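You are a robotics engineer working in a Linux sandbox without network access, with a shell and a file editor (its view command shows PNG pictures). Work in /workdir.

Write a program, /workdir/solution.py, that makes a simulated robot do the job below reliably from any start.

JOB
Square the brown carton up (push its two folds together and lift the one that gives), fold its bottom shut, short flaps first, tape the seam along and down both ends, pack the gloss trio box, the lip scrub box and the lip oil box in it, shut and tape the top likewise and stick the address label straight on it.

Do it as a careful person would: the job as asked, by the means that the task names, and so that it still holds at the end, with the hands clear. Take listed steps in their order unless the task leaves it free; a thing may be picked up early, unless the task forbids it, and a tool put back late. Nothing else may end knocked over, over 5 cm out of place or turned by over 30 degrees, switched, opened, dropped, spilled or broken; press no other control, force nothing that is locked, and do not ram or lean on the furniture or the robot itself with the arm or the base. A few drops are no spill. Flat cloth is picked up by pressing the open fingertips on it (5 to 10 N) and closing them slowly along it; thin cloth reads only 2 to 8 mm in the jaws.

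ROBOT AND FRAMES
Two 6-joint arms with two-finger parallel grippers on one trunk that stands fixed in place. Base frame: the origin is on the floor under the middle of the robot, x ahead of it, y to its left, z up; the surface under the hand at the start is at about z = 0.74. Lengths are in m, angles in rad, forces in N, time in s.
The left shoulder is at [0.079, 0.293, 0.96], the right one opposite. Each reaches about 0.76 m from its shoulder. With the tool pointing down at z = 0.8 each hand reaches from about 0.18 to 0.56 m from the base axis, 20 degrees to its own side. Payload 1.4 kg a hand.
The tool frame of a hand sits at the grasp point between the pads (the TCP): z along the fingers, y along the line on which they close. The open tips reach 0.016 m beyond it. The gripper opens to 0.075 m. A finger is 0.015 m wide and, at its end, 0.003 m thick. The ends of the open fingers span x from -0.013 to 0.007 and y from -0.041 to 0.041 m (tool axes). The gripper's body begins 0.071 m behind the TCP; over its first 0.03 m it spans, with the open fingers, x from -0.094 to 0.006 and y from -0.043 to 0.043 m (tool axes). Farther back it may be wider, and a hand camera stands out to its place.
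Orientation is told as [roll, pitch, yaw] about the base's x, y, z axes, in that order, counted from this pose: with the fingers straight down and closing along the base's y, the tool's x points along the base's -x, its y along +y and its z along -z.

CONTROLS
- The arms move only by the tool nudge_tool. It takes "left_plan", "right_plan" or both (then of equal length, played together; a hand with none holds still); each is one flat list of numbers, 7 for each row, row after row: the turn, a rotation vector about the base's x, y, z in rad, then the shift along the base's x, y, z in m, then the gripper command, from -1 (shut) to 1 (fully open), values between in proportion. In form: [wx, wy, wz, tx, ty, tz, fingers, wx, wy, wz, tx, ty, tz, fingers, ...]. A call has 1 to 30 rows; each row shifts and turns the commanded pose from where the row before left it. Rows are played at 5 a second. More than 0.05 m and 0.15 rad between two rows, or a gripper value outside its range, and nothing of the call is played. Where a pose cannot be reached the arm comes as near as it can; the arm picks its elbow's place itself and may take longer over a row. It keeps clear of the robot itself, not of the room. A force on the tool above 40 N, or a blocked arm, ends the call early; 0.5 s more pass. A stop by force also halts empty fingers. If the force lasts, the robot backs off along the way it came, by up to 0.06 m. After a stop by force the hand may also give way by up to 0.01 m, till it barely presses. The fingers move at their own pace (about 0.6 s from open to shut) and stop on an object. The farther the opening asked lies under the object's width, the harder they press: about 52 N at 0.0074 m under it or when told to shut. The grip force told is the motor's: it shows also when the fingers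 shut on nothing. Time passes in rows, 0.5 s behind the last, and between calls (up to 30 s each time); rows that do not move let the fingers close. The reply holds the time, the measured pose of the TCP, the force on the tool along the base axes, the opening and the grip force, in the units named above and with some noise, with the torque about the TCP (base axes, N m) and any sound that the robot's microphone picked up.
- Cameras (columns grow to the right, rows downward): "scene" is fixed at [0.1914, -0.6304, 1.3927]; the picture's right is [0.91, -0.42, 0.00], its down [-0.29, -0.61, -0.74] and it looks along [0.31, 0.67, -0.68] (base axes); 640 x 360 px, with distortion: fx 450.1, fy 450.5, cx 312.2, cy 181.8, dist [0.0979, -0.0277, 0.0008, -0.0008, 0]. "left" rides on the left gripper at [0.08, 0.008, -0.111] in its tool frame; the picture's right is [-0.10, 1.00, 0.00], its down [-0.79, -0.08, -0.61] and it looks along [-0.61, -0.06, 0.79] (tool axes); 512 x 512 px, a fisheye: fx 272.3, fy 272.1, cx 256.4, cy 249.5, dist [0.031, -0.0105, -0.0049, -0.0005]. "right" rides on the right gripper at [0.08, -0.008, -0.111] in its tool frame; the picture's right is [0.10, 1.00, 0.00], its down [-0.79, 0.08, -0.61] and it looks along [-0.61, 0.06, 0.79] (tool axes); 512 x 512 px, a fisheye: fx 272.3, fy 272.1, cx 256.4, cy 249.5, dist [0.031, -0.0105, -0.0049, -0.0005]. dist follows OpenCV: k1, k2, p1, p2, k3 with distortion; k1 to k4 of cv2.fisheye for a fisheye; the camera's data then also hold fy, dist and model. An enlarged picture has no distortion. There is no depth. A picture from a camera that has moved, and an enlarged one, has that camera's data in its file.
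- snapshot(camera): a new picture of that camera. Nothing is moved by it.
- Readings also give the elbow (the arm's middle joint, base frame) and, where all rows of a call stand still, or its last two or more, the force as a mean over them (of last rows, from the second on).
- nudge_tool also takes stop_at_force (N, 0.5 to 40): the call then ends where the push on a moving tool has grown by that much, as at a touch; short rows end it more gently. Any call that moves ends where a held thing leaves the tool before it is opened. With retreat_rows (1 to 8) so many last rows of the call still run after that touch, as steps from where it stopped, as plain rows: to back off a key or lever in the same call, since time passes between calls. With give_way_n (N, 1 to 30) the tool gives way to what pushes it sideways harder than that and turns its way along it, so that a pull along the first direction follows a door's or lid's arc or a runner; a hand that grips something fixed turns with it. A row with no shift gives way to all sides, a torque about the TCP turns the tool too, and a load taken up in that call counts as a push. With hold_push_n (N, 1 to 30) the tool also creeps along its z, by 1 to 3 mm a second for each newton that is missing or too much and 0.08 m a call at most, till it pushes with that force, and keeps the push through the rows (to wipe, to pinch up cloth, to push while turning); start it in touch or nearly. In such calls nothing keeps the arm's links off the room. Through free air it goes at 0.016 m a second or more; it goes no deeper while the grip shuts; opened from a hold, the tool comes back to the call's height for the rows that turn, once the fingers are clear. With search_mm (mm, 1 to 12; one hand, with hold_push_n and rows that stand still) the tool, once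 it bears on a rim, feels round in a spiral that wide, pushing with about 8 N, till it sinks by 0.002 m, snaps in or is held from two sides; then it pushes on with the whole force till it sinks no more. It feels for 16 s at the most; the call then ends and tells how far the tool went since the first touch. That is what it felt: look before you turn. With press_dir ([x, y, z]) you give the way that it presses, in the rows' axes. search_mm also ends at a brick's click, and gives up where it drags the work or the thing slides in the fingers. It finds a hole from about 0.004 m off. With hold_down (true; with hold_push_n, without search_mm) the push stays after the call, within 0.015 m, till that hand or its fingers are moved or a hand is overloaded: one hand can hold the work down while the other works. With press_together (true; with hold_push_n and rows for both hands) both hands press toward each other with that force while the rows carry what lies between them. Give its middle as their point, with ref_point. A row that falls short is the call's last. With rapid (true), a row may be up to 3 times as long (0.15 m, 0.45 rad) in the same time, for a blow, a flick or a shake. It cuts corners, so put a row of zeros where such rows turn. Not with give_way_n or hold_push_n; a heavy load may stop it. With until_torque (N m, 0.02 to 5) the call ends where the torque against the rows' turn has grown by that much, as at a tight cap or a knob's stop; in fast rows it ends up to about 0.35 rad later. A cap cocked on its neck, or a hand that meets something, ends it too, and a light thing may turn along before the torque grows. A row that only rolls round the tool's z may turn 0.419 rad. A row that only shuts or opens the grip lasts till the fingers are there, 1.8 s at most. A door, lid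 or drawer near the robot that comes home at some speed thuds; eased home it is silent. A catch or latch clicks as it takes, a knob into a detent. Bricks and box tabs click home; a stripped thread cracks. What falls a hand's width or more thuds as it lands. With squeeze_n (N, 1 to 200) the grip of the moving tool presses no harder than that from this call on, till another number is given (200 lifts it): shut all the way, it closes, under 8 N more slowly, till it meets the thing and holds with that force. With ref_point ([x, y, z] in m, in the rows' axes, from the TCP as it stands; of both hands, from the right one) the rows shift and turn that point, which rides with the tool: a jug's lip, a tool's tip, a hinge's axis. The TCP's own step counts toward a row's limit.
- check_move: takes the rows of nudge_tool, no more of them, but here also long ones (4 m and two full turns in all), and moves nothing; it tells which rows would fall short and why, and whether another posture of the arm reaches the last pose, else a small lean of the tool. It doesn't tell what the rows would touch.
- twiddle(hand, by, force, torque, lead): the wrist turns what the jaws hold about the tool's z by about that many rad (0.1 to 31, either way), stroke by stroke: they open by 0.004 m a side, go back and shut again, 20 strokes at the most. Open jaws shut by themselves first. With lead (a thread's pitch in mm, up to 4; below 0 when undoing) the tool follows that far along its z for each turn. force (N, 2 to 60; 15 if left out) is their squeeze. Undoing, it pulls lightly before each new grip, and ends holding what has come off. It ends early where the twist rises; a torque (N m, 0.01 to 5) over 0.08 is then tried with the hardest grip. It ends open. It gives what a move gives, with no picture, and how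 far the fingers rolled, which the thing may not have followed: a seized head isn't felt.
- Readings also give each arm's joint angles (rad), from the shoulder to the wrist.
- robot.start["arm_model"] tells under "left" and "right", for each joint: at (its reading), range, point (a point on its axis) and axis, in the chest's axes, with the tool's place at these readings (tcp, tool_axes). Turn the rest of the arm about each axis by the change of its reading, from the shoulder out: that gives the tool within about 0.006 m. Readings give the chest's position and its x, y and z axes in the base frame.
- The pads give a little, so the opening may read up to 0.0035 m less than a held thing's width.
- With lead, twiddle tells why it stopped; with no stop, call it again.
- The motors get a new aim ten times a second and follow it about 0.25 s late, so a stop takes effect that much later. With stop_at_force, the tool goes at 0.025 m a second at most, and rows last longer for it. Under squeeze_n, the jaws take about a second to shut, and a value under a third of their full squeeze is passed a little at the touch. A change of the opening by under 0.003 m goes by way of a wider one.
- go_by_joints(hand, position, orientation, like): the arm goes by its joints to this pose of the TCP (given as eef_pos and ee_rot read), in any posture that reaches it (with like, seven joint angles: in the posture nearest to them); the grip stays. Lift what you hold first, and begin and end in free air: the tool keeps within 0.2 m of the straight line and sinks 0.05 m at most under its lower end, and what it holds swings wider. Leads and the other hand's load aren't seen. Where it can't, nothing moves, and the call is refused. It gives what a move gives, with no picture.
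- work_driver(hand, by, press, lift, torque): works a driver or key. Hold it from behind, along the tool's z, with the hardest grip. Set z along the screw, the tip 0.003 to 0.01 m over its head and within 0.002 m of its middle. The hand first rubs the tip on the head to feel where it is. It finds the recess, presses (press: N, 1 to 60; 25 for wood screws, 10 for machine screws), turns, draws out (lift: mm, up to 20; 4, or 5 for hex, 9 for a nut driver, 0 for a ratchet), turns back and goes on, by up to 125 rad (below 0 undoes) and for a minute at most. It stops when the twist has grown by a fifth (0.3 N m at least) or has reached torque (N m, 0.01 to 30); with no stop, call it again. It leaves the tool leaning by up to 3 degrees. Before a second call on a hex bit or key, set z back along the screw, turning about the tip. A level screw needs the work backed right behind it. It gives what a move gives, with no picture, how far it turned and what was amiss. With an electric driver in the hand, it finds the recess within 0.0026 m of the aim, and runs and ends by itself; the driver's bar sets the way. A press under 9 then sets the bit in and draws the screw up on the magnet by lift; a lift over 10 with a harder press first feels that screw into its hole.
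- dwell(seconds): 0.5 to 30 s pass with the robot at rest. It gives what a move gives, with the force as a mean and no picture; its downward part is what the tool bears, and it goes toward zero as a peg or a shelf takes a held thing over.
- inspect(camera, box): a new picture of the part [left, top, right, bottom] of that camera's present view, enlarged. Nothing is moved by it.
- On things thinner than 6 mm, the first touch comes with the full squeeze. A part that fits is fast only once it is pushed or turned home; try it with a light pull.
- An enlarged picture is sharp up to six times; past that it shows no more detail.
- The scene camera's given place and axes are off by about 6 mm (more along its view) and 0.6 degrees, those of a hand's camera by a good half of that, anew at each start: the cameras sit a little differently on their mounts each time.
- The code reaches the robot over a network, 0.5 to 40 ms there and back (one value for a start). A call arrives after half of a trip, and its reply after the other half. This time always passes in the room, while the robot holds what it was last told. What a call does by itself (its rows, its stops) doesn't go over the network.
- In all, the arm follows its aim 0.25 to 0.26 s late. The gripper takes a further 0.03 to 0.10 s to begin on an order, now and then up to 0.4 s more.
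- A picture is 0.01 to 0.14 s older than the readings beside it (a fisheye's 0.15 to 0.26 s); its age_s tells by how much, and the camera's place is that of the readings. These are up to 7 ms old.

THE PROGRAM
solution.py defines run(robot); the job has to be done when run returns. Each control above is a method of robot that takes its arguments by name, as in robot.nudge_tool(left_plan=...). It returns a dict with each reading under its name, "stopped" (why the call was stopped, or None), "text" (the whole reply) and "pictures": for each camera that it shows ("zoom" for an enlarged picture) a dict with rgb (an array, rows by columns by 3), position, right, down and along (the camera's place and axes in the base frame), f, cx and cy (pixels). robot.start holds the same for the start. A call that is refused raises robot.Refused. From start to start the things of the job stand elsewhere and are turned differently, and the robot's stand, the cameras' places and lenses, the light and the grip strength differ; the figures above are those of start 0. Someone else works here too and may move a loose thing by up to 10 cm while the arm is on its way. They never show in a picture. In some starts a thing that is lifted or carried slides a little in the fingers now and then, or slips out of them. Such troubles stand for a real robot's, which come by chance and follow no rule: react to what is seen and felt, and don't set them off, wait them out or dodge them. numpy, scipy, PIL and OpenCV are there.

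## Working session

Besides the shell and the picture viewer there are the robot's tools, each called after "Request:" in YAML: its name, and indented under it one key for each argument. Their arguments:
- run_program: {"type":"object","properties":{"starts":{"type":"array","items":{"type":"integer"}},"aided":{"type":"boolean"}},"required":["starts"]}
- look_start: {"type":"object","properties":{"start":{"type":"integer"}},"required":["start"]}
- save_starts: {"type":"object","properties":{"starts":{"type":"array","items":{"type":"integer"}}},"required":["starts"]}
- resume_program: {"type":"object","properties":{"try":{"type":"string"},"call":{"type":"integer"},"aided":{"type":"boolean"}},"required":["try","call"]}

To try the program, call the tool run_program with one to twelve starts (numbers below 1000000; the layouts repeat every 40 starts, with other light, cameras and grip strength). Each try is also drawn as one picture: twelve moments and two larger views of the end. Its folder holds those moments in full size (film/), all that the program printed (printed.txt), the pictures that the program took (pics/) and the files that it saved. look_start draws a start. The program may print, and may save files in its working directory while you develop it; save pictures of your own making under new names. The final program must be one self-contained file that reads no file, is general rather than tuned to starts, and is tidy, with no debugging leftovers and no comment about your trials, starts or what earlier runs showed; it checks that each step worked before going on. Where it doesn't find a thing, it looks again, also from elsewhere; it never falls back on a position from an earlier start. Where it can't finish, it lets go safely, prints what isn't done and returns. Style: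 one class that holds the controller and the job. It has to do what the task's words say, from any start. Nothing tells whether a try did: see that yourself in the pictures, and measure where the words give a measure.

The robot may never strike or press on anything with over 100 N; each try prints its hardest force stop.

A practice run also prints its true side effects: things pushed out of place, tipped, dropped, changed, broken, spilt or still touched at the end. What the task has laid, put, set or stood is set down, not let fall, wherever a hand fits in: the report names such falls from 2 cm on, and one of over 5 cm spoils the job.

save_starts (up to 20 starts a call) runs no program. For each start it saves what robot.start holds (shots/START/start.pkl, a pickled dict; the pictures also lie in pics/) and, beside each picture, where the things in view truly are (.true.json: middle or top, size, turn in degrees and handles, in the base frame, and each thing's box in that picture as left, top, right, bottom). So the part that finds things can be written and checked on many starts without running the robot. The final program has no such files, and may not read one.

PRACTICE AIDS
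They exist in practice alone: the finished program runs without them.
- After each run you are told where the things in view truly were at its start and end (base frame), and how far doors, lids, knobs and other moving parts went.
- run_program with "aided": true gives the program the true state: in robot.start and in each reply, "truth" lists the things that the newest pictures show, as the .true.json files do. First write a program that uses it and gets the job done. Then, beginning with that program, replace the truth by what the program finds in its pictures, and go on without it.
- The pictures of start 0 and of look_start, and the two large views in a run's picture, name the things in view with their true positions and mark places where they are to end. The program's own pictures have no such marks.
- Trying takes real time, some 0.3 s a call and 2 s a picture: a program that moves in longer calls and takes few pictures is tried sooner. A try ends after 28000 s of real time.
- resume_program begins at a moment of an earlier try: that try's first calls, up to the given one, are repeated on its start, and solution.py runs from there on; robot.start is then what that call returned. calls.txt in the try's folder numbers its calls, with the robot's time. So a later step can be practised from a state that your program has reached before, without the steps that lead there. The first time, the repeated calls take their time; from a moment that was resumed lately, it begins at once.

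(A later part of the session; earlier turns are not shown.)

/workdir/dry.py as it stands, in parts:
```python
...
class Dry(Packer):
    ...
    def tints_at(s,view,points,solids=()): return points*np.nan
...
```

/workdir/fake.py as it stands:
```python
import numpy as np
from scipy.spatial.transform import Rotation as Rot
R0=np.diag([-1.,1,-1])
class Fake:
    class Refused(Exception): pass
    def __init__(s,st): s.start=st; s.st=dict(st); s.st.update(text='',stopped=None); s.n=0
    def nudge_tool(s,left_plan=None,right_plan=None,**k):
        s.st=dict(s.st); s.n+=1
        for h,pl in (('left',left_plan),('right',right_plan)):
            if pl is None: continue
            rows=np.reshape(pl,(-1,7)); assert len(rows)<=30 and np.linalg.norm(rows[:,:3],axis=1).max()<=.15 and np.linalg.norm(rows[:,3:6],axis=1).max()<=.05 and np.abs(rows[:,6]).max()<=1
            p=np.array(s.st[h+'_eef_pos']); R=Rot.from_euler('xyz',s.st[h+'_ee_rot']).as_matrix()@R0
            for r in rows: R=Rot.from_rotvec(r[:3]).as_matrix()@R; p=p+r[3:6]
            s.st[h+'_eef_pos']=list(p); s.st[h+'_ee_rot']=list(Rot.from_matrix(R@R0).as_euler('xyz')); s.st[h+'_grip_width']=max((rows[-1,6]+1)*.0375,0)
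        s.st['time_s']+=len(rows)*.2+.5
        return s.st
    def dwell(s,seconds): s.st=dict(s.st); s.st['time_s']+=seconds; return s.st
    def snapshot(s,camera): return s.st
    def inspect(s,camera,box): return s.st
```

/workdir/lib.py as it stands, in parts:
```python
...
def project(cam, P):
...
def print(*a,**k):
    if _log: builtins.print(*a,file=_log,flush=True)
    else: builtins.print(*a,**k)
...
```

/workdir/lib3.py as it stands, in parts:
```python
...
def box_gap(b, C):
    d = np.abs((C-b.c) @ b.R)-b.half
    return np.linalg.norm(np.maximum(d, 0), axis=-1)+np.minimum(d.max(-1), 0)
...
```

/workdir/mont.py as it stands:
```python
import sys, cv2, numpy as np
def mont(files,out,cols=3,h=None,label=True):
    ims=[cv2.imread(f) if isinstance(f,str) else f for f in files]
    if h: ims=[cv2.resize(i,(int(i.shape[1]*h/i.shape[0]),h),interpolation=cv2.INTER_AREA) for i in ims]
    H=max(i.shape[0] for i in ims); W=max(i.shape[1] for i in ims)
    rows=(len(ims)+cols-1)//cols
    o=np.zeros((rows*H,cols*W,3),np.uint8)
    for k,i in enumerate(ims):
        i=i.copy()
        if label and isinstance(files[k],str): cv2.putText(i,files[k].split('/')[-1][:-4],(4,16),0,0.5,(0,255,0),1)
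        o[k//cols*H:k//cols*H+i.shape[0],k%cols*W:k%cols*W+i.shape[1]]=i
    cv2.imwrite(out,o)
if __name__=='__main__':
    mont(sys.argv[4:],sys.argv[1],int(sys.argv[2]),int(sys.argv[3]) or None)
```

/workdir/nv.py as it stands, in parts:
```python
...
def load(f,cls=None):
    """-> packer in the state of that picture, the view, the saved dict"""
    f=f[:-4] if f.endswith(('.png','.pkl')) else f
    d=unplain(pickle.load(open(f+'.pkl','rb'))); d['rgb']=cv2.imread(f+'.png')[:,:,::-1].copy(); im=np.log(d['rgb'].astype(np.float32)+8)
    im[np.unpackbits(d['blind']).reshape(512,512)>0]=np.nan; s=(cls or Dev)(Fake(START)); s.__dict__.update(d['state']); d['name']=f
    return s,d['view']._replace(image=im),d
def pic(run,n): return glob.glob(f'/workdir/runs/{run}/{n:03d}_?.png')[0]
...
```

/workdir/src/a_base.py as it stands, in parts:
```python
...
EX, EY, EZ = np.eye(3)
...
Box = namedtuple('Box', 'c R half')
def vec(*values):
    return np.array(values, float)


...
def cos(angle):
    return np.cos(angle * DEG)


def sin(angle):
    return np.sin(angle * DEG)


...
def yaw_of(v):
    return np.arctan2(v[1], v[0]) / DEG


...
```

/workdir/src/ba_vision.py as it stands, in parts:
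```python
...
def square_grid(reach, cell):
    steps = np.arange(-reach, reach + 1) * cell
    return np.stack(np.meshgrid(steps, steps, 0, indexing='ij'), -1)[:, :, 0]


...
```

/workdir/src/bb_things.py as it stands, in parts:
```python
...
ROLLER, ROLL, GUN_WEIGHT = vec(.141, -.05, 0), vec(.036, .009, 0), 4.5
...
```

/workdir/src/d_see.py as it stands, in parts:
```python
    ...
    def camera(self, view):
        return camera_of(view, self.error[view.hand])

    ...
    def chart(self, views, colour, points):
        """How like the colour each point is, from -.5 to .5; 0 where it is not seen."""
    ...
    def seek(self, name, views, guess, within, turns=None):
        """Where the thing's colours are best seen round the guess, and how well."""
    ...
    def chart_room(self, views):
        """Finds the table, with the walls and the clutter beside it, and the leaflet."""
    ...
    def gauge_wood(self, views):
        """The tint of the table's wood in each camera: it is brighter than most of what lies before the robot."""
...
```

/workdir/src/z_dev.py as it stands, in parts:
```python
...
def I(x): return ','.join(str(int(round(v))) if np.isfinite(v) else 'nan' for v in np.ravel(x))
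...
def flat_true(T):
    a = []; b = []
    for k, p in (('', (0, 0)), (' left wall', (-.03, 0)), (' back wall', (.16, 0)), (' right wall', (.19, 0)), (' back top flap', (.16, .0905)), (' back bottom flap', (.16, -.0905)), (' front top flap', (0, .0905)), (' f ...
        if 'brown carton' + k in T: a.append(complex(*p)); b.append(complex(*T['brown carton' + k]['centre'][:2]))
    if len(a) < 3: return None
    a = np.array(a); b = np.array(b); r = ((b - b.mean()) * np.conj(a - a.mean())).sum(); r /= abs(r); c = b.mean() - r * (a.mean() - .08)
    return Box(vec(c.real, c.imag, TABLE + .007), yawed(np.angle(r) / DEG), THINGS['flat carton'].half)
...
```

```bash
cd /workdir; cat > rl3.py <<'E'
import sys,re,glob,numpy as np
for d in sorted(glob.glob(f'runs/{sys.argv[1]}_start*')):
    L=open(d+'/moves.txt').read().splitlines(); rows=[]
    def flush():
        if len(rows)<9: return
        m,l=rows[5]
        w=re.findall(r' ([lrb]w=\S+)',m)
        print(d[-2:],step,''.join('S' if 'snap' in m else 'r' if 'rip' in m else '.' for m,l in rows[:13]),w,re.search('carton.*',l)[0] if 'carton' in l else '', 'side',[re.search(r'side (\S+)',l)[1] for m,l in rows[3:7]], [re.search(r'c \S+?,(\S+?),',l)[1] for m,l in rows[3:7] if 'true' in l], [re.search(r'r:\S+ lag\S+ F(\S+)',m)[1] for m,l in rows[2:6]])
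    for i,l in enumerate(L):
        if l.startswith('STEP'): flush(); rows=[]; step=l.split()[1]
        if 'roller aim' in l:
            if 'aim -165' in l: flush(); rows=[]
            rows.append((L[i-1],l))
    flush()
E
python3 rl3.py 053 | tr -d "'" | cut -c1-210; grep seam runs/053_start*/log.txt | sed 's/runs.053_start//; s/.log.txt://'
```

```text
81 6 ............r [lw=88, bw=92] carton -3,-5,0 0,0,0 side [2, -7, -4, -1] [-4, 1, 1, -1] [6,1,-3, 10,0,-3, 4,-1,-8, 3,-1,-9]
81 6 ...........rr [lw=88, bw=92] carton -1,-5,0 0,0,0 side [2, -3, -3, -3] [-2, 0, 2, 2] [7,1,-2, 11,-1,-3, 2,-1,-8, 2,-1,-9]
81 13 ...rr......rr [rw=89, bw=91] carton -4,1,-5 0,0,-1 side [0, -4, -6, -1] [-7, -5, -2, -5] [7,0,-5, 9,-2,-4, 5,-3,-8, 3,-2,-8]
81 13 ....r......rr [rw=89, bw=91] carton -2,3,-5 0,0,-1 side [1, -5, -3, -2] [-7, -5, -4, -5] [6,0,-5, 11,-2,-6, 4,-2,-8, 3,-1,-9]
81 13 ...rr.......r [rw=89, bw=91] carton 0,5,-5 0,0,0 side [0, -9, -6, -2] [-11, -6, -7, -9] [6,0,-4, 8,-3,-6, 4,-3,-8, 2,-1,-8]
82 6 ...........r. [lw=88, bw=92] carton -6,1,0 0,0,0 side [1, -4, -3, -2] [-2, 1, 2, 2] [6,0,-3, 11,-2,-3, 3,-3,-8, 2,-1,-7]
84 6 ............r [lw=90, bw=90] carton -7,-2,0 0,0,0 side [1, -5, -6, -2] [0, 2, 4, 3] [7,1,-4, 10,-1,-2, 4,-3,-8, 2,-2,-7]
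84 6 ...........r. [lw=90, bw=90] carton -5,-1,0 0,0,0 side [1, -6, -5, -3] [0, 2, 3, 3] [7,1,-3, 11,-1,-3, 4,-2,-8, 1,-2,-8]
84 6 ...........r. [lw=90, bw=90] carton -1,-4,0 0,0,0 side [0, -5, -2, -2] [1, 3, 1, 2] [7,1,-3, 11,-1,-2, 3,-2,-7, -2,-2,-7]
84 13 ...rr......rr [rw=90, bw=90] carton -4,0,-4 0,0,0 side [1, -10, -7, -4] [-2, 3, 3, 2] [6,1,-4, 10,-3,-5, 6,-2,-6, 2,-2,-8]
87 6 ...........rr [lw=88, bw=92] carton -5,-4,0 0,0,0 side [2, -8, -5, -2] [-1, 5, 4, 3] [7,0,-3, 11,-2,-3, 2,-2,-8, 3,-1,-7]
87 6 ...........rr [lw=88, bw=92] carton -1,-2,0 0,0,1 side [1, -6, -4, -3] [-3, 1, 1, 1] [5,0,-4, 10,-2,-4, 3,-1,-8, 2,-3,-8]
87 6 ...........rr [lw=88, bw=92, rw=88] carton -2,2,0 0,0,0 side [1, -8, -5, -3] [-6, -2, -2, -2] [7,1,-3, 10,-2,-2, 2,-3,-7, 2,-1,-7]
87 13 ...r........S [rw=90, bw=90] carton -4,-1,-7 0,0,1 side [1, -8, -7, 0] [-4, 2, 2, -2] [7,0,-4, 11,-1,-4, 3,-2,-8, 3,-1,-8]
87 13 ...r.......rr [rw=90, bw=90, lw=90] carton -2,1,-7 0,0,-1 side [2, -7, -5, 0] [-2, 5, 3, 0] [6,0,-4, 9,-2,-5, 3,-2,-7, 2,-1,-7]
88 6 ...........rr [lw=88, bw=92] carton -5,-4,0 0,0,1 side [2, -4, -3, -1] [0, 4, 5, 4] [6,0,-2, 10,-3,-3, 3,-2,-7, 3,-2,-8]
88 6 ...........r. [lw=88, bw=92] carton -3,-4,0 0,0,-1 side [1, -1, -5, -3] [6, 8, 11, 10] [6,-1,-2, 10,-4,-3, 3,-1,-8, 4,-1,-8]
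88 6 ...........r. [lw=88, bw=92] carton -3,-4,0 0,0,0 side [2, -1, -1, 0] [3, 6, 6, 6] [6,-2,-3, 9,-3,-3, 3,-2,-7, 2,-1,-8]
88 13 ...r.......rr [rw=89, bw=91] carton -6,1,-7 0,0,0 side [0, -6, -5, -2] [-3, 1, 2, 0] [5,0,-3, 8,-4,-5, 4,-3,-8, 4,-3,-7]
90 6 ...........r. [lw=88, bw=92] carton -5,-5,0 0,0,1 side [1, -6, -4, -3] [0, 3, 4, 4] [6,0,-2, 10,-2,-2, 3,-2,-8, 2,-2,-8]
91 6 ...........r. [lw=88, bw=92] carton -5,-3,0 0,0,0 side [1, -8, -6, -2] [1, 7, 6, 5] [6,0,-2, 9,-3,-3, 3,-2,-8, 3,1,-8]
91 6 ............. [lw=88, bw=92] carton -5,-2,0 0,0,0 side [0, -4, -6, -5] [3, 4, 7, 7] [7,0,-3, 11,-2,-4, 2,-2,-8, 0,0,-8]
91 6 ............r [lw=88, bw=92] carton -2,-6,0 0,0,0 side [-1, -3, -3, -1] [5, 7, 8, 7] [8,-1,-2, 11,-1,-3, 4,-1,-8, 4,-1,-8]
91 6 ............r [lw=88, bw=92] carton 0,-7,0 0,0,0 side [1, -3, -1, -2] [5, 9, 9, 11] [8,1,-2, 11,-2,-4, -2,-1,-7, 1,-1,-8]
91 13 ............r [rw=89, bw=91] carton -4,-1,-1 0,0,0 side [1, -9, -6, -3] [0, 5, 6, 5] [6,1,-4, 10,-2,-5, 3,-2,-8, 3,-2,-7]
91 13 ...........rr [rw=89, bw=91] carton 1,0,-1 0,0,-1 side [2, -8, -6, -2] [-1, 6, 6, 4] [6,1,-6, 10,-2,-5, 2,-2,-8, 4,0,-8]
91 13 ...........rr [rw=89, bw=91] carton 0,0,-1 0,0,-1 side [-1, -10, -7, -2] [2, 6, 7, 4] [6,0,-5, 11,-2,-5, 3,-2,-7, 3,-1,-9]
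94 6 ...........r. [lw=90, bw=90] carton -3,-3,0 0,0,0 side [2, -8, -4, -3] [2, 9, 7, 6] [8,2,-2, 12,0,-2, 3,-2,-8, 0,-2,-8]
81  #60 seam ######################################################.....
81  #66 seam ###################################################........
81  #73 seam #####################################################..####
81  #109 seam #####..........############################################
81  #116 seam ############...############################################
81  #123 seam ########.......############################################
82STOP hold_beside_seam:1712<lay_tape:1746 time_s: 739.8
82TROUBLE a move was stopped (out of reach) ['tape:1776', 'lay_tape:1746', 'hold_beside_seam:1712', 'move:792', 'play:2057', 'play:767']
82  #61 seam ........##.##.............................########.........
82  #67 seam ..........##..............................#########........
84  #63 seam ####################################################.......
84  #70 seam #######################################################....
84  #77 seam ####################################################.......
87  #58 seam #####################################################.#....
87  #65 seam #####################################################......
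87  #72 seam #######################################################....
87  #110 seam ########....#####################################........##
87  #117 seam ###########################################################
88  #52 seam ####################################################.......
88  #59 seam ###################################################........
88  #66 seam #######################################################....
88  #110 seam ###########################################################
91  #63 seam #####################################################......
91  #70 seam ####################################################......#
91  #77 seam #######################################################....
91  #84 seam #######################################################.###
91  #124 seam #######################################################....
91  #131 seam ######################################################.....
91  #138 seam #####################################################......
```

```bash
cd /workdir; cat nv.py | head -40; grep "recognize tape gun" runs/053_start87/log.txt | head -5
```

```text
"""dev helpers on the new sources"""
import sys,os,glob,pickle,json,re
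SRC=''.join(open('/workdir/src/'+f).read() for f in sorted(os.listdir('/workdir/src')) if f[0] in 'abcdez' and f.endswith('.py'))
exec(compile(SRC,'ALL','exec'))
from mont import mont
from fake import Fake
START=pickle.load(open('/workdir/shots/0/start.pkl','rb'))
def load(f,cls=None):
    """-> packer in the state of that picture, the view, the saved dict"""
    f=f[:-4] if f.endswith(('.png','.pkl')) else f
    d=unplain(pickle.load(open(f+'.pkl','rb'))); d['rgb']=cv2.imread(f+'.png')[:,:,::-1].copy(); im=np.log(d['rgb'].astype(np.float32)+8)
    im[np.unpackbits(d['blind']).reshape(512,512)>0]=np.nan; s=(cls or Dev)(Fake(START)); s.__dict__.update(d['state']); d['name']=f
    return s,d['view']._replace(image=im),d
def pic(run,n): return glob.glob(f'/workdir/runs/{run}/{n:03d}_?.png')[0]
def dots(im,cam,P,col=(0,255,0),k=1,r=.8):
    for q in project(cam,P): cv2.circle(im,tuple(np.round(((q+.5)*k-.5)*16).astype(int)),int(r*16),col,-1,cv2.LINE_AA,4)
  #25 recognize tape gun 0.60 0.48 moved 10 err 1,0 -0.5 at 485,-536 9 locate:1140
  #50 recognize tape gun 0.68 0.50 moved 3 err -1,0 -0.1 at 483,-536 9 locate:1140
  #51 recognize tape gun 0.43 0.58 moved 3 err 1,-1 0.2 at 485,-537 10 pick:1244
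  #52 recognize tape gun 0.64 0.45 moved 16 err 0,2 0.3 at 429,-492 42 locate:1140
  #53 recognize tape gun 0.47 0.58 moved 8 err 0,-3 -0.8 at 429,-497 41 pick:1244
```

```bash
cd /workdir; cat > t30.py <<'E'
from nv import *
out=[]
for n in (50,52):
    s,v,d=load(pic('053_start87',n)); cam=s.camera(v); g=s.room['tape gun']
    # rectified top view of the gun at height of its upper plate
    for z in (.026,):
        X,Y=np.meshgrid(np.arange(-.17,.19,.0004),np.arange(.08,-.09,-.0004))
        P=g.c+np.stack([X,Y,0*X+z],-1)@g.R.T
        px=project(cam,P).astype(np.float32)
        im=cv2.remap(d['rgb'][:,:,::-1].copy(),px[...,0],px[...,1],cv2.INTER_CUBIC)
        def at(x,y): return (int((x+.17)/.0004),int((.08-y)/.0004))
        for p,col in ((72,(255,0,0)),(80,(0,200,0))):
            ahead=vec(-cos(p),-sin(p)); down=vec(sin(p),-cos(p)); a=ROLLER[:2]+ahead*.012
            cv2.line(im,at(*a),at(*(a-down*.05)),col,1); cv2.line(im,at(*(a-down*.05)),at(*(a-down*.05+ahead*.03)),col,1)
        out.append(im)
cv2.imwrite('v/m.png',np.vstack(out))
E
python3 t30.py
```

```text
(no output)
```

View /workdir/v/m.png

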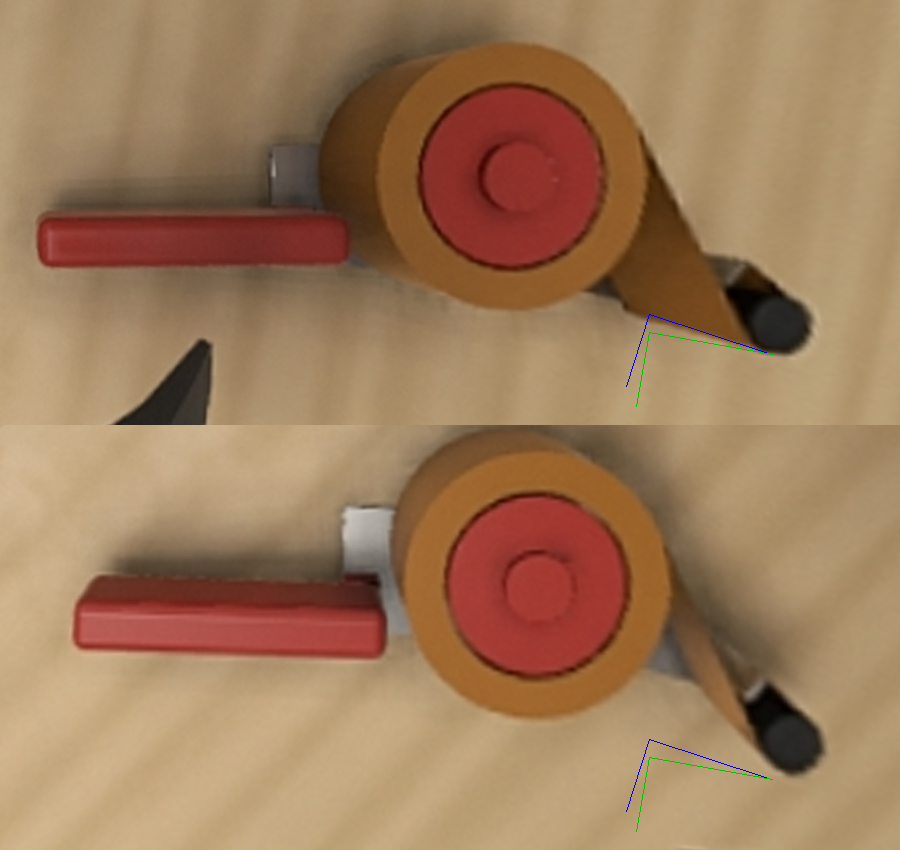

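```bash
cd /workdir; grep -rhoi ".\{0,160\}out of reach.\{0,420\}" runs/05[0-3]_start*/log.txt runs/0[0-4]*/log.txt runs/0*/printed.txt 2>/dev/null | grep -v "^TROUBLE\|^Trying" | sed 's/[0-9.]\+/N/g' | sort | uniq -c | sort -rn | head -12 | cut -c1-620; sed -n 1,4p runs/053_start82/calls.txt | cut -c1-300; grep -c . runs/053_start82/calls.txt; grep -i "reach\|stop" runs/053_start82/calls.txt | cut -c1-500 | head -5
```

```text
      9 <run_path>NTrouble: a move was stopped (out of reach)
      9     raise Trouble(f"a move was stopped ({selfNreading['stopped'] or 'out of reach'})")
      6    TXT left hand out of reach, approached as far as the arm can: row N (row N: joint N at its end (N is at the shoulder); short by N m and N rad)
      3 left hand out of reach, approached as far as the arm can: row N (row N: the arm would meet the other arm; short by N m and N rad)
      2 right hand out of reach, approached as far as the arm can: row N (row N: the arm would meet the robo
      2    TXT right hand out of reach, approached as far as the arm can: row N (row N: joint N at its end (N is at the shoulder); short by N m and N rad)
      1 right hand out of reach, approached as far as the arm can: row N (row N: the arm would meet the robot'
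      1 right hand out of reach, approached as far as the arm can: row N (row N: the arm would meet the robot
      1 left_eef_pos: [N, N, N] | left_grip_width: N | left_joint angles: [N, N, N, N, N, N, -N] | left hand out of reach, approached as far as the arm can: row N (row N: joint N at its end (N is at the shoulder); short by N m and N rad) | right_eef_pos: [N, -N, N] | right_grip_width: N | right_joint angles: [-N, N, N, N, N, N, N] | left joints allow a turn about the tool's z of: [N, -N] | stopped: None
      1  N] | right_mean force: [-N, N, N] | right_grip_width: N | right_joint angles: [-N, N, N, N, N, N, N] | right hand out of reach, approached as far as the arm can: row N (row N: the arm can't take that pose from this posture; short by N m and N rad) | right joints allow a turn about the tool's z of: [N, -N] | stopped: None
1 2.3 s nudge_tool
2 4.4 s nudge_tool
3 5.4 s dwell
4 5.5 s snapshot
421
```

```bash
cd /workdir; cat fake.py; cat dr.sh; cat dry2.py 2>/dev/null | head -120
```

```text
import numpy as np
from scipy.spatial.transform import Rotation as Rot
R0=np.diag([-1.,1,-1])
class Fake:
    class Refused(Exception): pass
    def __init__(s,st): s.start=st; s.st=dict(st); s.st.update(text='',stopped=None); s.n=0
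    def nudge_tool(s,left_plan=None,right_plan=None,**k):
        s.st=dict(s.st); s.n+=1
        for h,pl in (('left',left_plan),('right',right_plan)):
            if pl is None: continue
            rows=np.reshape(pl,(-1,7)); assert len(rows)<=30 and np.linalg.norm(rows[:,:3],axis=1).max()<=.15 and np.linalg.norm(rows[:,3:6],axis=1).max()<=.05 and np.abs(rows[:,6]).max()<=1
            p=np.array(s.st[h+'_eef_pos']); R=Rot.from_euler('xyz',s.st[h+'_ee_rot']).as_matrix()@R0
            for r in rows: R=Rot.from_rotvec(r[:3]).as_matrix()@R; p=p+r[3:6]
            s.st[h+'_eef_pos']=list(p); s.st[h+'_ee_rot']=list(Rot.from_matrix(R@R0).as_euler('xyz')); s.st[h+'_grip_width']=max((rows[-1,6]+1)*.0375,0)
        s.st['time_s']+=len(rows)*.2+.5
        return s.st
    def dwell(s,seconds): s.st=dict(s.st); s.st['time_s']+=seconds; return s.st
    def snapshot(s,camera): return s.st
    def inspect(s,camera,box): return s.st
#!/bin/sh
# two dry runs in parallel: dr.sh "1 3" "6 9"
export OMP_NUM_THREADS=1; cd /workdir
timeout 560 python3 dry.py $1 > v/d1.txt 2>&1 &
timeout 560 python3 dry.py $2 > v/d2.txt 2>&1; wait; cat v/d1.txt v/d2.txt | cut -c1-190
```

```bash
cd /workdir; cat dry.py; grep -rh "hand out of reach" runs/*/log.txt | cut -c1-260 | tail -12
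```

```text
"""dry run without physics: python3 dry.py layouts... ; env FIRST/LAST"""
from nv import *
ROOMS=pickle.load(open('/workdir/v/rooms.pkl','rb'))
class Dry(Packer):
    def survey(s):
        d=unplain(ROOMS[s.n]); s.room.update(d['room']); s.table_top=d['table_top']; s.mount=d['mount']
        if 'tape gun' not in s.room: s.room['tape gun']=Box(vec(.05,-.53,.769),yawed(-40),THINGS['tape gun'].half)
        s.rest('right'); s.rest('left'); s.gun_home=s.locate('tape gun','right'); s.rest('right'); s.locate('label feeder','left')
    def command_for(s,h,t): return forward(s.arm[h],t.q)[:2]
    def trim(s,*a,**k): pass
    def reconcile(s,h): pass
    def see_gun_in_hand(s): pass
    def snap(s,h): pass
    def tints_at(s,view,points,solids=()): return points*np.nan
    def recognize(s,name,views): return 0
    def is_packed(s,name):
        c,R,_,_=s.carton; s.look('left',(c+square_grid(20,.005)*(1,.7,0)@R.T)[::8,::8].reshape(-1,3),(0,25)); return True
    def see_carton(s,*a,**k):
        points=np.vstack([corners(box) for box in panels(s.carton).values()])
        for h in HANDS: s.look(h,points,(25,65),['carton'])
    def pick(s,h,name,grasps,*g): s.w=2*(HANDLE if name=='tape gun' else THINGS[name]).half[1]; print('   pick',name,I(s.room[name].c[:2]*1e3),I(yaw_of(s.room[name].R[:,0]))) if V else 0; super().pick(h,name,grasps,*g)
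    def put(s,h,goal): print('    put',I(goal.c[:2]*1e3),I(yaw_of(goal.R[:,0]))) if V else 0; super().put(h,goal)
    def slide(s,name,goal,holds,force):
        box=s.room[name]; P=np.array([corners(between(box,goal,t)) for t in np.linspace(0,1,12)]); P=np.linspace(P[:,:,None],P[:,None],9)
        gaps={n:round(box_gap(b,P).min()*1e3) for n,b in s.room.items() if n not in(name,'table')}
        print('   slide',name,I(box.c[:2]*1e3),I(yaw_of(box.R[:,0])),'->',I(goal.c[:2]*1e3),[I(x[0][:2]*100)+f'/{x[1]}/{x[2]}' for x in holds.values()],{n:g for n,g in gaps.items() if g<12}); super().slide(name,goal,holds,force)
    def width(s,h): return s.w if h in s.target and s.target[h].grip==-1 else s.reading[h+'_grip_width']
    def roll_on(s,hold,along,over,pitch,*a):
        r=super().roll_on(hold,along,over,pitch,*a); s.heard+='snap'*(pitch==48)
        return (.1255,over-.02) if along>.117 and over>0 else r
    def choose(s,h,options,path_of,ignore=(),room=.015):
        sc=s.rate(h,[path_of(o) for o in options],ignore,room).max()
        if sc<.35: print('      choose',caller(),round(sc,2),s.why(h,[path_of(o) for o in options],ignore,room))
        return super().choose(h,options,path_of,ignore,room)
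    def choose_pair(s,options,path_of,ignore=(),room=.015):
        sc,r=super().rate_pair(options,path_of,ignore,room)
        if sc<-.1: print('      PAIR',caller(),round(sc,2),*[s.why(h,[path_of(h,o) for o in options[h]],ignore+('arm',),room) for h in HANDS])
        r=super().choose_pair(options,path_of,ignore,room); P={h:[path_of(h,r[h])] for h in HANDS}
        sc=[s.rate(h,P[h],ignore+('arm',),room)[0] for h in HANDS]; g=ball_gap(*[s.balls(h,s.postures(h,P[h])[0][0],P[h][0][0].grip) for h in HANDS]).min()
        if min(sc)<.35 or g<.008: print('      pair',caller(),I(vec(*sc)*100),'gap',round(g*1e3))
        return r
    def why(s,h,paths,ignore,room):
        sc=s.rate(h,paths,ignore,room); i=sc.argmax(); q,m=s.postures(h,[paths[i]]); q=q[0]; C,r=s.balls(h,q,paths[0][0].grip); r[FINGER_ENDS]=-1
        g={n:round(float((box_gap(b,C)-r).min())*1e3) for n,b in s.room.items() if not n.startswith(ignore)}
        if 'arm' not in ignore: g['arm']=round(1e3*ball_gap((C,r),s.balls(OTHER[h])).min()-10)
        L=np.minimum(q-LIMITS[:,0],LIMITS[:,1]-q); k=np.unravel_index(L.argmin(),L.shape)
        return f"[{h[0]} {sc[i]:.2f} m{m.min()/DEG:.0f} j{k[1]+1}@{k[0]} {({n:v for n,v in g.items() if v<6})}]"
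    def rate_pair(s,*a):
        r=super().rate_pair(*a)
        if caller().startswith('roll'): s.rolls=getattr(s,'rolls',[])+[r]
        return r
    def roll(s,*a):
        s.rolls=[]
        try: super().roll(*a)
        finally:
            r=max(s.rolls,key=lambda r:r[0])
            if r[0]<.25 or len(s.rolls)>3: print('      roll',round(r[0],2),len(s.rolls),*r[1].values())
    def play(s,targets):
        for h in targets[0]:
            Q=np.array([x[h].q for x in targets]); C,r=s.balls(h,Q,targets[-1][h].grip); r[FINGER_ENDS]=-1; o=OTHER[h]
            bad={n:round(float((box_gap(b,C)-r).min())*1e3) for n,b in s.room.items()}
            bad['arm']=round(1e3*ball_gap((C,r),s.balls(o,np.array([x[o].q for x in targets]),targets[-1][o].grip) if o in targets[0] else s.balls(o)).min())
            m=np.minimum(Q-LIMITS[:,0],LIMITS[:,1]-Q).min(0)/DEG; free=sys._getframe(1).f_code.co_name=='go'; who=caller()
            bad={n:v for n,v in bad.items() if v<-3 and (free or not (n.startswith('carton') or s.held[h] and n=='table' or n in BOXES+('tape gun',) and who.startswith(('pick','set_down','put','pack'))))}
            if (bad or m.min()<3) and (who,h) not in s.told: s.told.add((who,h)); print('      !',who,h,bad,'j',m.argmin()+1,round(m.min()))
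        super().play(targets)
    def work(s):
        for x in s.steps():
            if not s.attempt(*x): return
    def attempt(s,name,step):
        t=s.reading['time_s']; t0=time.time()
        try: step()
        except Trouble as e: print('  TROUBLE',name,e,[f'{x.name}:{x.lineno}' for x in traceback.extract_tb(e.__traceback__)[1:]]); return False
        if V: print(' ',name,round(s.reading['time_s']-t),'s',round(time.time()-t0),'cpu')
        if name=='make room': print('   spots',{k[:5]:I(v.c[:2]*100) for k,v in s.spots.items()})
        return True
V=os.environ.get('V')
for n in map(int,sys.argv[1:]):
    print('== layout',n); s=Dry(Fake(pickle.load(open(f'shots/{n}/start.pkl','rb')))); s.n=n; s.w=0; s.told=set(); s.work(); print('   sim',round(s.reading['time_s']),'calls',s.robot.n)
   TXT left hand out of reach, approached as far as the arm can: row 2 (row 2: joint 4 at its end (1 is at the shoulder); short by 0.003 m and 0.07 rad)
   TXT left hand out of reach, approached as far as the arm can: row 3 (row 3: joint 4 at its end (1 is at the shoulder); short by 0.003 m and 0.14 rad)
   TXT left hand out of reach, approached as far as the arm can: row 4 (row 4: joint 4 at its end (1 is at the shoulder); short by 0.015 m and 0.14 rad)
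   TXT right hand out of reach, approached as far as the arm can: row 11 (row 11: joint 4 at its end (1 is at the shoulder); short by 0.004 m and 0.035 rad)
   TXT right hand out of reach, approached as far as the arm can: row 4 (row 4: joint 4 at its end (1 is at the shoulder); short by 0.023 m and 0.0 rad)
right hand out of reach, approached as far as the arm can: row 30 (row 30: the arm would meet the robot
right hand out of reach, approached as far as the arm can: row 1 (row 1: the arm would meet the robo
right hand out of reach, approached as far as the arm can: row 12 (row 12: the arm would meet the robot'
right hand out of reach, approached as far as the arm can: row 1 (row 1: the arm would meet the robo
left hand out of reach, approached as far as the arm can: row 8 (row 8: the arm would meet the other arm; short by 0.002 m and 0.07 rad)
left hand out of reach, approached as far as the arm can: row 1 (row 1: the arm would meet the other arm; short by 0.017 m and 0.07 rad)
left hand out of reach, approached as far as the arm can: row 1 (row 1: the arm would meet the other arm; short by 0.025 m and 0.017 rad)
```

```bash
cd /workdir; grep -h packed runs/053_start*/log.txt | grep oil | cut -c1-150; for r in 80 85 87; do echo == $r; grep -E "sink_short" runs/053_start$r/moves.txt | grep " l:.* r:" | sed -E 's/ t[0-9]+ sink_short_flaps:([0-9]+)<[a-z_]+:[0-9]+/ \1/; s/ w0//g; s/ [lr]:[-0-9,]+//g; s/ ([fb][tb]f|bw|rw)=[-0-9]+//g' | sed -n '5,9p;14,18p' | cut -c1-170; done
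```

```text
  #82 packed True trio -3,-27,-33 -0 scrub -239,97,-33 34 oil -351,143,-37 -9
  #87 packed True trio -3,-27,-33 0 scrub -4,-27,0 1 oil -355,148,-37 -8
  #94 packed True trio -2,-27,-33 0 scrub -4,-30,0 0 oil -4,35,-31 1
  #86 packed True trio -4,-26,-33 2 scrub -343,-22,-33 16 oil -246,76,-37 -0
  #91 packed True trio -3,-26,-33 1 scrub 4,-27,0 2 oil -249,78,-38 1
  #98 packed True trio -4,-27,-33 1 scrub 2,-32,0 -3 oil 6,38,-30 0
  #81 packed True trio 8,-20,-33 -1 scrub -335,-37,-34 7 oil -297,55,-37 -1
  #86 packed True trio 9,-20,-33 -1 scrub 5,-27,0 3 oil -299,61,-38 1
  #91 packed True trio 8,-21,-33 -2 scrub 3,-30,0 -0 oil 7,36,-30 -0
  #77 packed True trio 0,-25,-33 0 scrub -283,-15,-34 -8 oil -168,-101,-37 -1
  #82 packed True trio 0,-24,-33 0 scrub 0,-25,0 2 oil -166,-89,-37 -1
  #89 packed True trio 0,-25,-33 1 scrub 0,-32,0 1 oil 0,33,-30 1
  #93 packed True trio 3,-25,-33 1 scrub -261,-1,-33 34 oil -222,-92,-37 -37
  #98 packed True trio 3,-25,-33 -0 scrub 4,-24,0 4 oil -219,-77,-37 -36
  #105 packed True trio 3,-26,-33 1 scrub 2,-33,0 2 oil 9,36,-30 1
== 80
205 1631 lag4,-7,3 F0,2,7 q-33,30,82,61,109,-2 lag2,5,4 F1,-2,6 q32,15,104,36,73,-25 rbf=106 lbf=104 lw=89
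206 1631 lag-4,4,2 F-1,-2,5 q-33,30,85,56,110,-1 lag4,-2,2 F1,2,3 q31,15,107,31,71,-26 rbf=116 lbf=115 lw=89
207 1631 lag0,4,-1 F5,-5,2 q-32,29,88,54,111,-1 lag4,-2,0 F0,1,3 q31,15,109,30,72,-26 rbf=123 lbf=122 lw=89
208 1631 lag-1,4,-2 F3,-6,1 q-31,29,90,52,111,0 lag2,0,1 F0,3,3 q29,15,111,28,71,-28 rbf=137 lbf=132 lw=89
210 1636 lag-2,6,-3 F5,-2,2 q-23,20,77,77,112,8 lag-4,-4,-2 F5,3,2 q20,6,96,54,67,-37 rbf=84 lbf=80 lw=88
== 85
241 1631 lag3,0,3 F1,-1,4 q-34,19,98,40,113,52 lag3,-1,3 F0,0,4 q31,15,102,41,66,-57 lbf=105 rbf=105 lw=89
242 1631 lag0,2,0 F0,-2,4 q-33,19,102,36,113,53 lag2,-3,0 F0,1,4 q30,15,105,38,66,-58 lbf=116 rbf=115 lw=89
243 1631 lag1,0,0 F0,-2,3 q-33,19,103,35,113,54 lag1,-1,1 F0,1,4 q29,15,107,35,65,-58 lbf=126 rbf=126 lw=89
244 1631 lag0,-1,1 F4,-4,3 q-31,19,106,32,114,55 lag0,0,0 F1,3,3 q28,15,109,34,65,-60 lbf=140 rbf=137 lw=89
246 1636 lag-3,3,-2 F5,-2,1 q-23,10,91,60,117,65 lag2,-3,2 F3,2,-1 q18,8,93,63,61,-70 rbf=84 lbf=85 lw=89
== 87
220 1631 lag4,0,3 F0,1,4 q-33,19,98,41,114,55 lag2,2,4 F0,0,4 q30,16,102,41,66,-55 rbf=105 lbf=104 lw=89
221 1631 lag1,3,-1 F-1,-1,4 q-32,19,101,38,114,56 lag3,-1,3 F1,2,5 q30,16,106,37,65,-56 rbf=118 lbf=114 lw=89
222 1631 lag2,1,2 F2,-2,4 q-32,19,103,36,114,56 lag2,-1,4 F1,3,4 q29,16,108,35,65,-56 rbf=128 lbf=126 lw=89
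223 1631 lag-1,1,-1 F4,-4,3 q-30,19,105,35,115,58 lag0,3,2 F4,4,3 q28,16,110,33,65,-58 rbf=141 lbf=136 lw=89
225 1636 lag-3,5,-2 F6,-3,2 q-21,11,90,61,118,67 lag-1,0,-2 F3,1,1 q18,7,94,61,62,-68 lbf=82 rbf=86 lw=89
664 1631 lag0,-3,2 F1,0,5 q-33,22,112,25,113,54 lag3,4,3 F0,0,6 q33,20,113,25,67,-53 ltf=96 rtf=95 lw=88 lbf=90 rbf=90
665 1631 lag4,-4,2 F0,-2,6 q-32,22,115,22,113,55 lag0,1,0 F0,2,4 q32,21,116,20,66,-54 ltf=109 rtf=111 lw=88 rbf=90 lbf=90
666 1631 lag2,-1,0 F-1,-2,5 q-31,23,116,20,114,56 lag0,1,0 F0,2,5 q31,22,118,18,65,-55 ltf=120 rtf=118 lw=88 rbf=90 lbf=90
667 1631 lag0,1,-1 F0,-3,4 q-30,23,118,18,114,57 lag-1,-1,0 F-1,2,4 q30,23,119,17,65,-56 ltf=130 rtf=128 lw=88 rbf=90 lbf=90
669 1636 lag-3,4,0 F4,-2,0 q-21,10,108,45,118,67 lag-4,-2,-1 F4,1,1 q20,8,110,44,62,-67 rtf=79 ltf=80 lw=88 rbf=90 lbf=90
```

```bash
cd /workdir; for r in 80 81 82 84 85 87 88 90 91 92 94; do echo -n "$r: "; grep -E " square:" runs/053_start$r/moves.txt | grep -oE " (lw|rw)=[-0-9]+" | awk '{printf "%s ", substr($1,4)}' | sed -E 's/(\b[0-9]+) \1\b/\1/g' | cut -c1-150; echo; done; grep -E " square:" runs/053_start92/moves.txt | sed -n 10,15p | cut -c1-200; grep -h "carton true" runs/053_start*/log.txt | grep -E "square|fold_short|roll:.*" | sed -E 's/.*skew (\S+) flaps (\S+).*err (.*)/\1 \2 | \3/' | grep -E "square|fold_short" | sort -k8 | cut -c1-100
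```

```text
80: 28 51 82 101 110 108 135 85 

81: 27 50 80 98 106 105 135 85 

82: 27 50 81 100 111 108 131 85 

84: 53 84 104 111 109 130 84 

85: 28 50 81 101 111 108 135 92 

87: 18 26 48 80 100 108 106 135 83 

88: 27 48 80 98 107 105 135 83 

90: 95 104 103 135 81 81 81 89 106 113 113 135 93 

91: 27 50 81 100 110 108 131 86 

92: 94 103 102 135 81 81 81 88 103 111 112 135 81 81 81 87 104 110 111 135 82 

94: 26 48 79 99 107 106 135 82 82 82 90 107 113 113 135 96 

142 t280 square:1441<logged:2083 l:348,-1,756 lag-1,3,-8 F1,3,0 w0 q-30,44,117,-6,127,-39 r:347,-209,912 lag1,-7,-1 F-2,-2,7 w0 q24,13,105,62,89,-67 lw=103 rw=103 bw=77
143 t284 square:1442<logged:2083 l:345,117,942 lag2,1,-1 F0,0,-2 w0 q-19,14,101,56,114,-21 rw=102 bw=78 lw=102
144 t287 square:1443<logged:2083 r:343,-133,871 lag5,20,-14 F-5,-8,15 w0 q37,26,98,59,93,-52 rw=135 bw=45 lw=135
146 t299 square:1445<logged:2083 r:348,-296,954 lag0,2,1 F1,2,-4 w0 q9,6,103,71,90,-81 rw=81 bw=99 lw=81
166 t348 square:1429<logged:2083 l:368,-4,750 lag3,-2,2 F-4,4,6 w0 q-30,50,100,15,126,-28 r:334,-292,911 lag0,-1,0 F1,-1,2 w0 q10,6,113,61,90,-72 lw=81 rw=81 bw=99
167 t349 square:1432<logged:2083 r:333,-292,913 lag0,-1,0 F-2,-1,-2 w0 q10,6,113,62,90,-72 lw=81 rw=81 bw=99
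-0 82,80,0,0/90,90,90,90 | -2,0,3 0,0,0 1 0,0,-2,2 fold_short_flaps:1645
-0 85,83,0,0/0,0,0,1 | 3,-1,-1 0,0,0 -1 1,1,-4,2 fold_short_flaps:1645
-2 80,79,-1,-1/90,90,90,90 | 4,3,7 0,0,0 -0 2,1,2,-1 fold_short_flaps:1645
-2 82,77,0,-1/90,90,90,90 | 1,0,7 0,0,0 -1 2,1,-1,1 fold_short_flaps:1645
-2 83,82,0,0/90,90,90,90 | 2,0,1 0,0,0 0 0,0,-3,2 fold_short_flaps:1645
-2 84,81,0,-1/90,90,90,90 | -2,0,5 0,0,0 -0 2,2,1,1 fold_short_flaps:1645
-2 86,81,0,-1/90,90,90,90 | 4,0,7 0,0,0 -1 2,2,0,0 fold_short_flaps:1645
1 84,84,-1,0/0,0,1,0 | -5,2,-1 0,0,0 0 0,0,-2,0 fold_short_flaps:1645
1 84,85,-1,1/0,1,0,1 | 3,-1,-1 0,0,0 0 0,0,-3,1 fold_short_flaps:1645
1 86,82,0,0/0,0,0,2 | 0,2,-1 0,0,0 0 1,1,-1,1 fold_short_flaps:1645
2 83,81,0,-1/0,1,1,1 | 2,3,-1 0,0,0 0 0,-1,-3,0 fold_short_flaps:1645
2 84,80,0,0/0,0,0,0 | 5,3,-1 0,0,0 1 0,0,-3,1 fold_short_flaps:1645
2 85,84,-1,-1/0,0,0,1 | 3,-1,-1 0,0,0 -0 0,1,-4,1 fold_short_flaps:1645
2 85,85,0,0/0,1,0,1 | 2,0,-1 0,0,0 0 0,0,-3,0 fold_short_flaps:1645
2 87,82,-3,-1/0,1,0,1 | 1,-2,-1 0,0,0 -0 1,0,-4,1 fold_short_flaps:1645
2 93,83,-8,-1/0,1,0,0 | 0,2,-1 0,0,0 1 1,0,-1,0 fold_short_flaps:1645
-4 0,0,0,0/0,0,0,0 | 3,-1,0 0,0,0 0 0,0,0,-3 square:1449
-5 0,0,0,0/0,0,0,0 | -3,2,0 0,0,0 1 0,2,2,-1 square:1449
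-5 0,0,0,0/0,0,0,0 | 4,3,0 0,0,0 -0 0,1,1,1 square:1449
-5 0,1,0,0/0,0,0,0 | 2,0,1 0,0,0 0 0,2,-1,2 square:1449
-6 0,1,0,0/0,0,0,0 | 2,1,0 0,0,0 0 1,1,0,1 square:1449
-7 0,0,0,0/0,0,0,0 | -1,0,0 0,0,0 1 -1,2,0,1 square:1449
-7 0,0,0,0/0,0,0,0 | 3,-1,1 0,0,0 3 1,1,-1,2 square:1449
-8 0,0,0,0/0,0,0,0 | 3,0,0 0,0,0 -1 0,1,0,-3 square:1449
-8 0,1,0,-1/0,0,1,0 | 3,-2,0 0,0,0 -1 -1,0,0,-1 square:1449
-9 0,0,0,0/0,0,1,0 | 2,2,0 0,0,0 -0 2,1,0,0 square:1449
-9 0,1,0,-1/0,0,1,0 | 3,7,-2 0,0,0 -6 0,0,0,-2 square:1449
-9 0,1,0,-1/0,0,1,0 | 4,7,-1 0,0,0 -8 2,0,-1,-2 square:1449
2 0,1,0,-1/0,0,1,0 | 1,-1,0 0,0,1 -1 -1,0,1,-1 square:1449
3 0,1,0,0/0,0,1,0 | 3,1,0 0,0,0 -0 -1,1,0,1 square:1449
6 0,1,0,0/0,0,0,0 | 2,1,0 0,0,0 -0 0,-3,0,-3 square:1449
```

```bash
cd /workdir; cat > t31.py <<'E'
from nv import *
run=sys.argv[1]
L=[load(pic(run,n)) for n in range(1,9)]; views=[x[1] for x in L]; s=L[-1][0]
s.gauge_wood(views); s.chart_room(views); print(s.wood)
t=flat_true(L[-1][2]['truth']); print('true',I(t.c*1e3),yaw_of(t.R[:,0]))
pts=square_grid(110,.005)+vec(.55,-.1,.747)
ch=s.chart(views,'card',pts); 
tt=np.array([s.tints_at(v,pts,[s.room['trunk']]) for v in views])
T=np.nanmedian(tt,0); inside=box_gap(t,pts)<-.0; inside=(np.abs((pts-t.c)@t.R)[...,:2]<t.half[:2]-.02).all(-1)
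print('card tint',np.nanmedian(T[inside],0),np.nanstd(T[inside],0))
for v,x in zip(views,tt): print(v.hand,np.isfinite(x[inside][:,0]).sum(),np.nanmedian(x[inside],0))
g=lambda a,lo,hi: np.repeat(np.clip((np.nan_to_num(a)-lo)/(hi-lo)*255,0,255).astype(np.uint8)[::-1,::-1,None],3,2)
im=np.hstack([g(ch,-.5,.5),g(T[...,0],-.7,.3),g(T[...,1],-.15,.15),g(T[...,2],-.15,.15)])
im=cv2.resize(im,None,fx=1.3,fy=1.3)
top=np.hstack([cv2.resize(x[2]['rgb'][:,:,::-1],(im.shape[1]//4,)*2) for x in (L[0],L[1],L[4],L[5])])
cv2.imwrite('v/m.png',np.vstack([im[:,:top.shape[1]],top]))
E
python3 t31.py 053_start97 2>&1 | grep -v Warn
```

```text
  T=np.nanmedian(tt,0); inside=box_gap(t,pts)<-.0; inside=(np.abs((pts-t.c)@t.R)[...,:2]<t.half[:2]-.02).all(-1)
  return fnb._ureduce(a, func=_nanmedian, keepdims=keepdims,
{'left': array([5.075 , 0.1538, 0.2123]), 'right': array([4.8997, 0.1456, 0.2258])}
true 506,-256,747 -108.58791415907658
card tint [-0.1904  0.0606  0.0575] [0.0431 0.0058 0.0095]
left 992 [-0.208   0.0687  0.0723]
left 2994 [-0.3223  0.0669  0.0718]
left 0 [nan nan nan]
left 163 [-0.1904  0.061   0.0718]
right 1246 [-0.1802  0.0554  0.0487]
right 2285 [-0.1755  0.0554  0.0479]
right 1867 [-0.1211  0.0576  0.0492]
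right 460 [-0.167   0.0582  0.0479]
```

View /workdir/v/m.png

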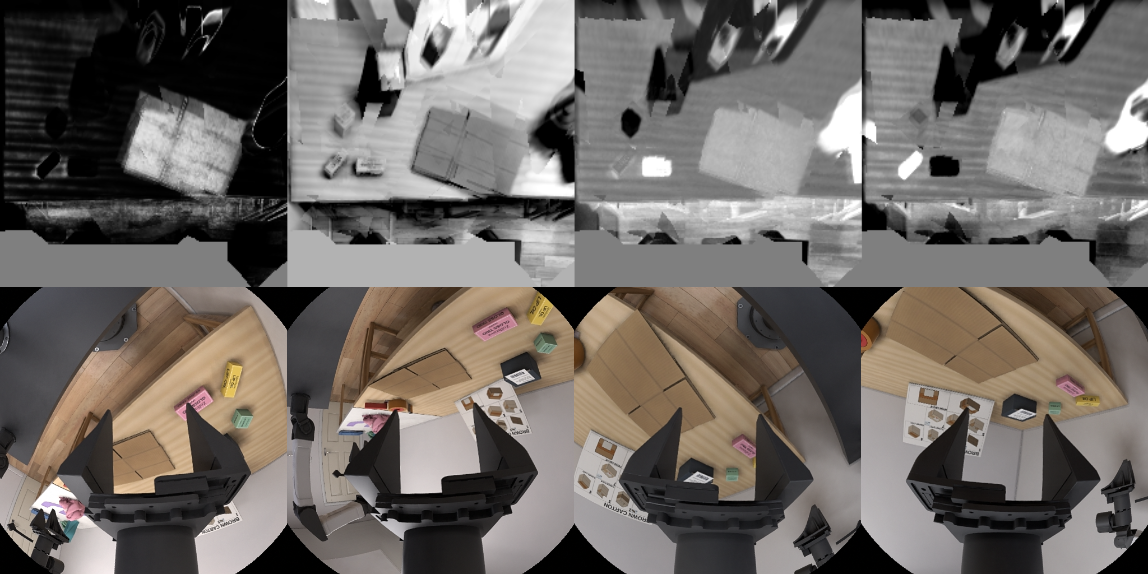

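```bash
cd /workdir; cat > t32.py <<'E'
from nv import *
run=sys.argv[1]
L=[load(pic(run,n)) for n in range(1,9)]; views=[x[1] for x in L]; s=L[-1][0]
s.gauge_wood(views); s.chart_room(views); print(I(s.table_top.c*1e3),yaw_of(s.table_top.R[:,0]))
t=flat_true(L[-1][2]['truth']); print('true',I(t.c*1e3),yaw_of(t.R[:,0]), [k for k in L[-1][2]['truth'] if 'carton' in k][:14])
g=Box(s.table_top.c+EZ*.007,np.eye(3),t.half)
for y in range(-200,-19,20):
    b,sc=s.seek('flat carton',views,g,.7,[y]); print(y,I(b.c*1e3),round(sc,2))
E
python3 t32.py 053_start97 2>&1 | grep -v Warn; head -12 runs/053_start97/log.txt | cut -c1-200
```

```text
692,37,740 0.0
true 506,-256,747 -108.58791415907658 ['brown carton inside', 'brown carton left bottom flap', 'brown carton front bottom flap', 'brown carton back bottom flap', 'brown carton right bottom flap', 'brown carton left wall', 'brown carton back wall', 'brown carton right wall', 'brown carton left top flap', 'brown carton front top flap', 'brown carton back top flap', 'brown carton right top flap', 'brown carton']
-200 572,-192,747 0.36
-180 556,-170,747 0.33
-160 562,-170,747 0.27
-140 534,-241,747 0.3
-120 507,-230,747 0.34
-100 523,-236,747 0.35
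-80 556,-225,747 0.33
-60 572,-192,747 0.3
-40 578,-203,747 0.33
-20 572,-192,747 0.36
STEP 0 find the things call 0 t0 real 0
find flat carton 0.36 67,64 86.6 at 572,-192 -22
TROUBLE the flat carton is not seen well enough to gauge the arms ['survey:1359', 'calibrate:2018', 'calibrate:1059']
find flat carton 0.36 67,60 86.6 at 572,-195 -22
cal 16 4,36,38,49,43,4,6,3,2,41,9 frame 34,33,0 87.9
TROUBLE the flat carton is not seen well enough to gauge the arms ['survey:1361', 'calibrate:2018', 'calibrate:1059']
find flat carton 0.37 62,-12 4.0 at 602,-235 -17
cal 16 6,3,2,6,1,1,8,42,46,2,1,9 frame 56,86,0 91.4
TROUBLE the flat carton is not seen well enough to gauge the arms ['survey:1361', 'calibrate:2018', 'calibrate:1059']
END call 249 t390 real 541
```

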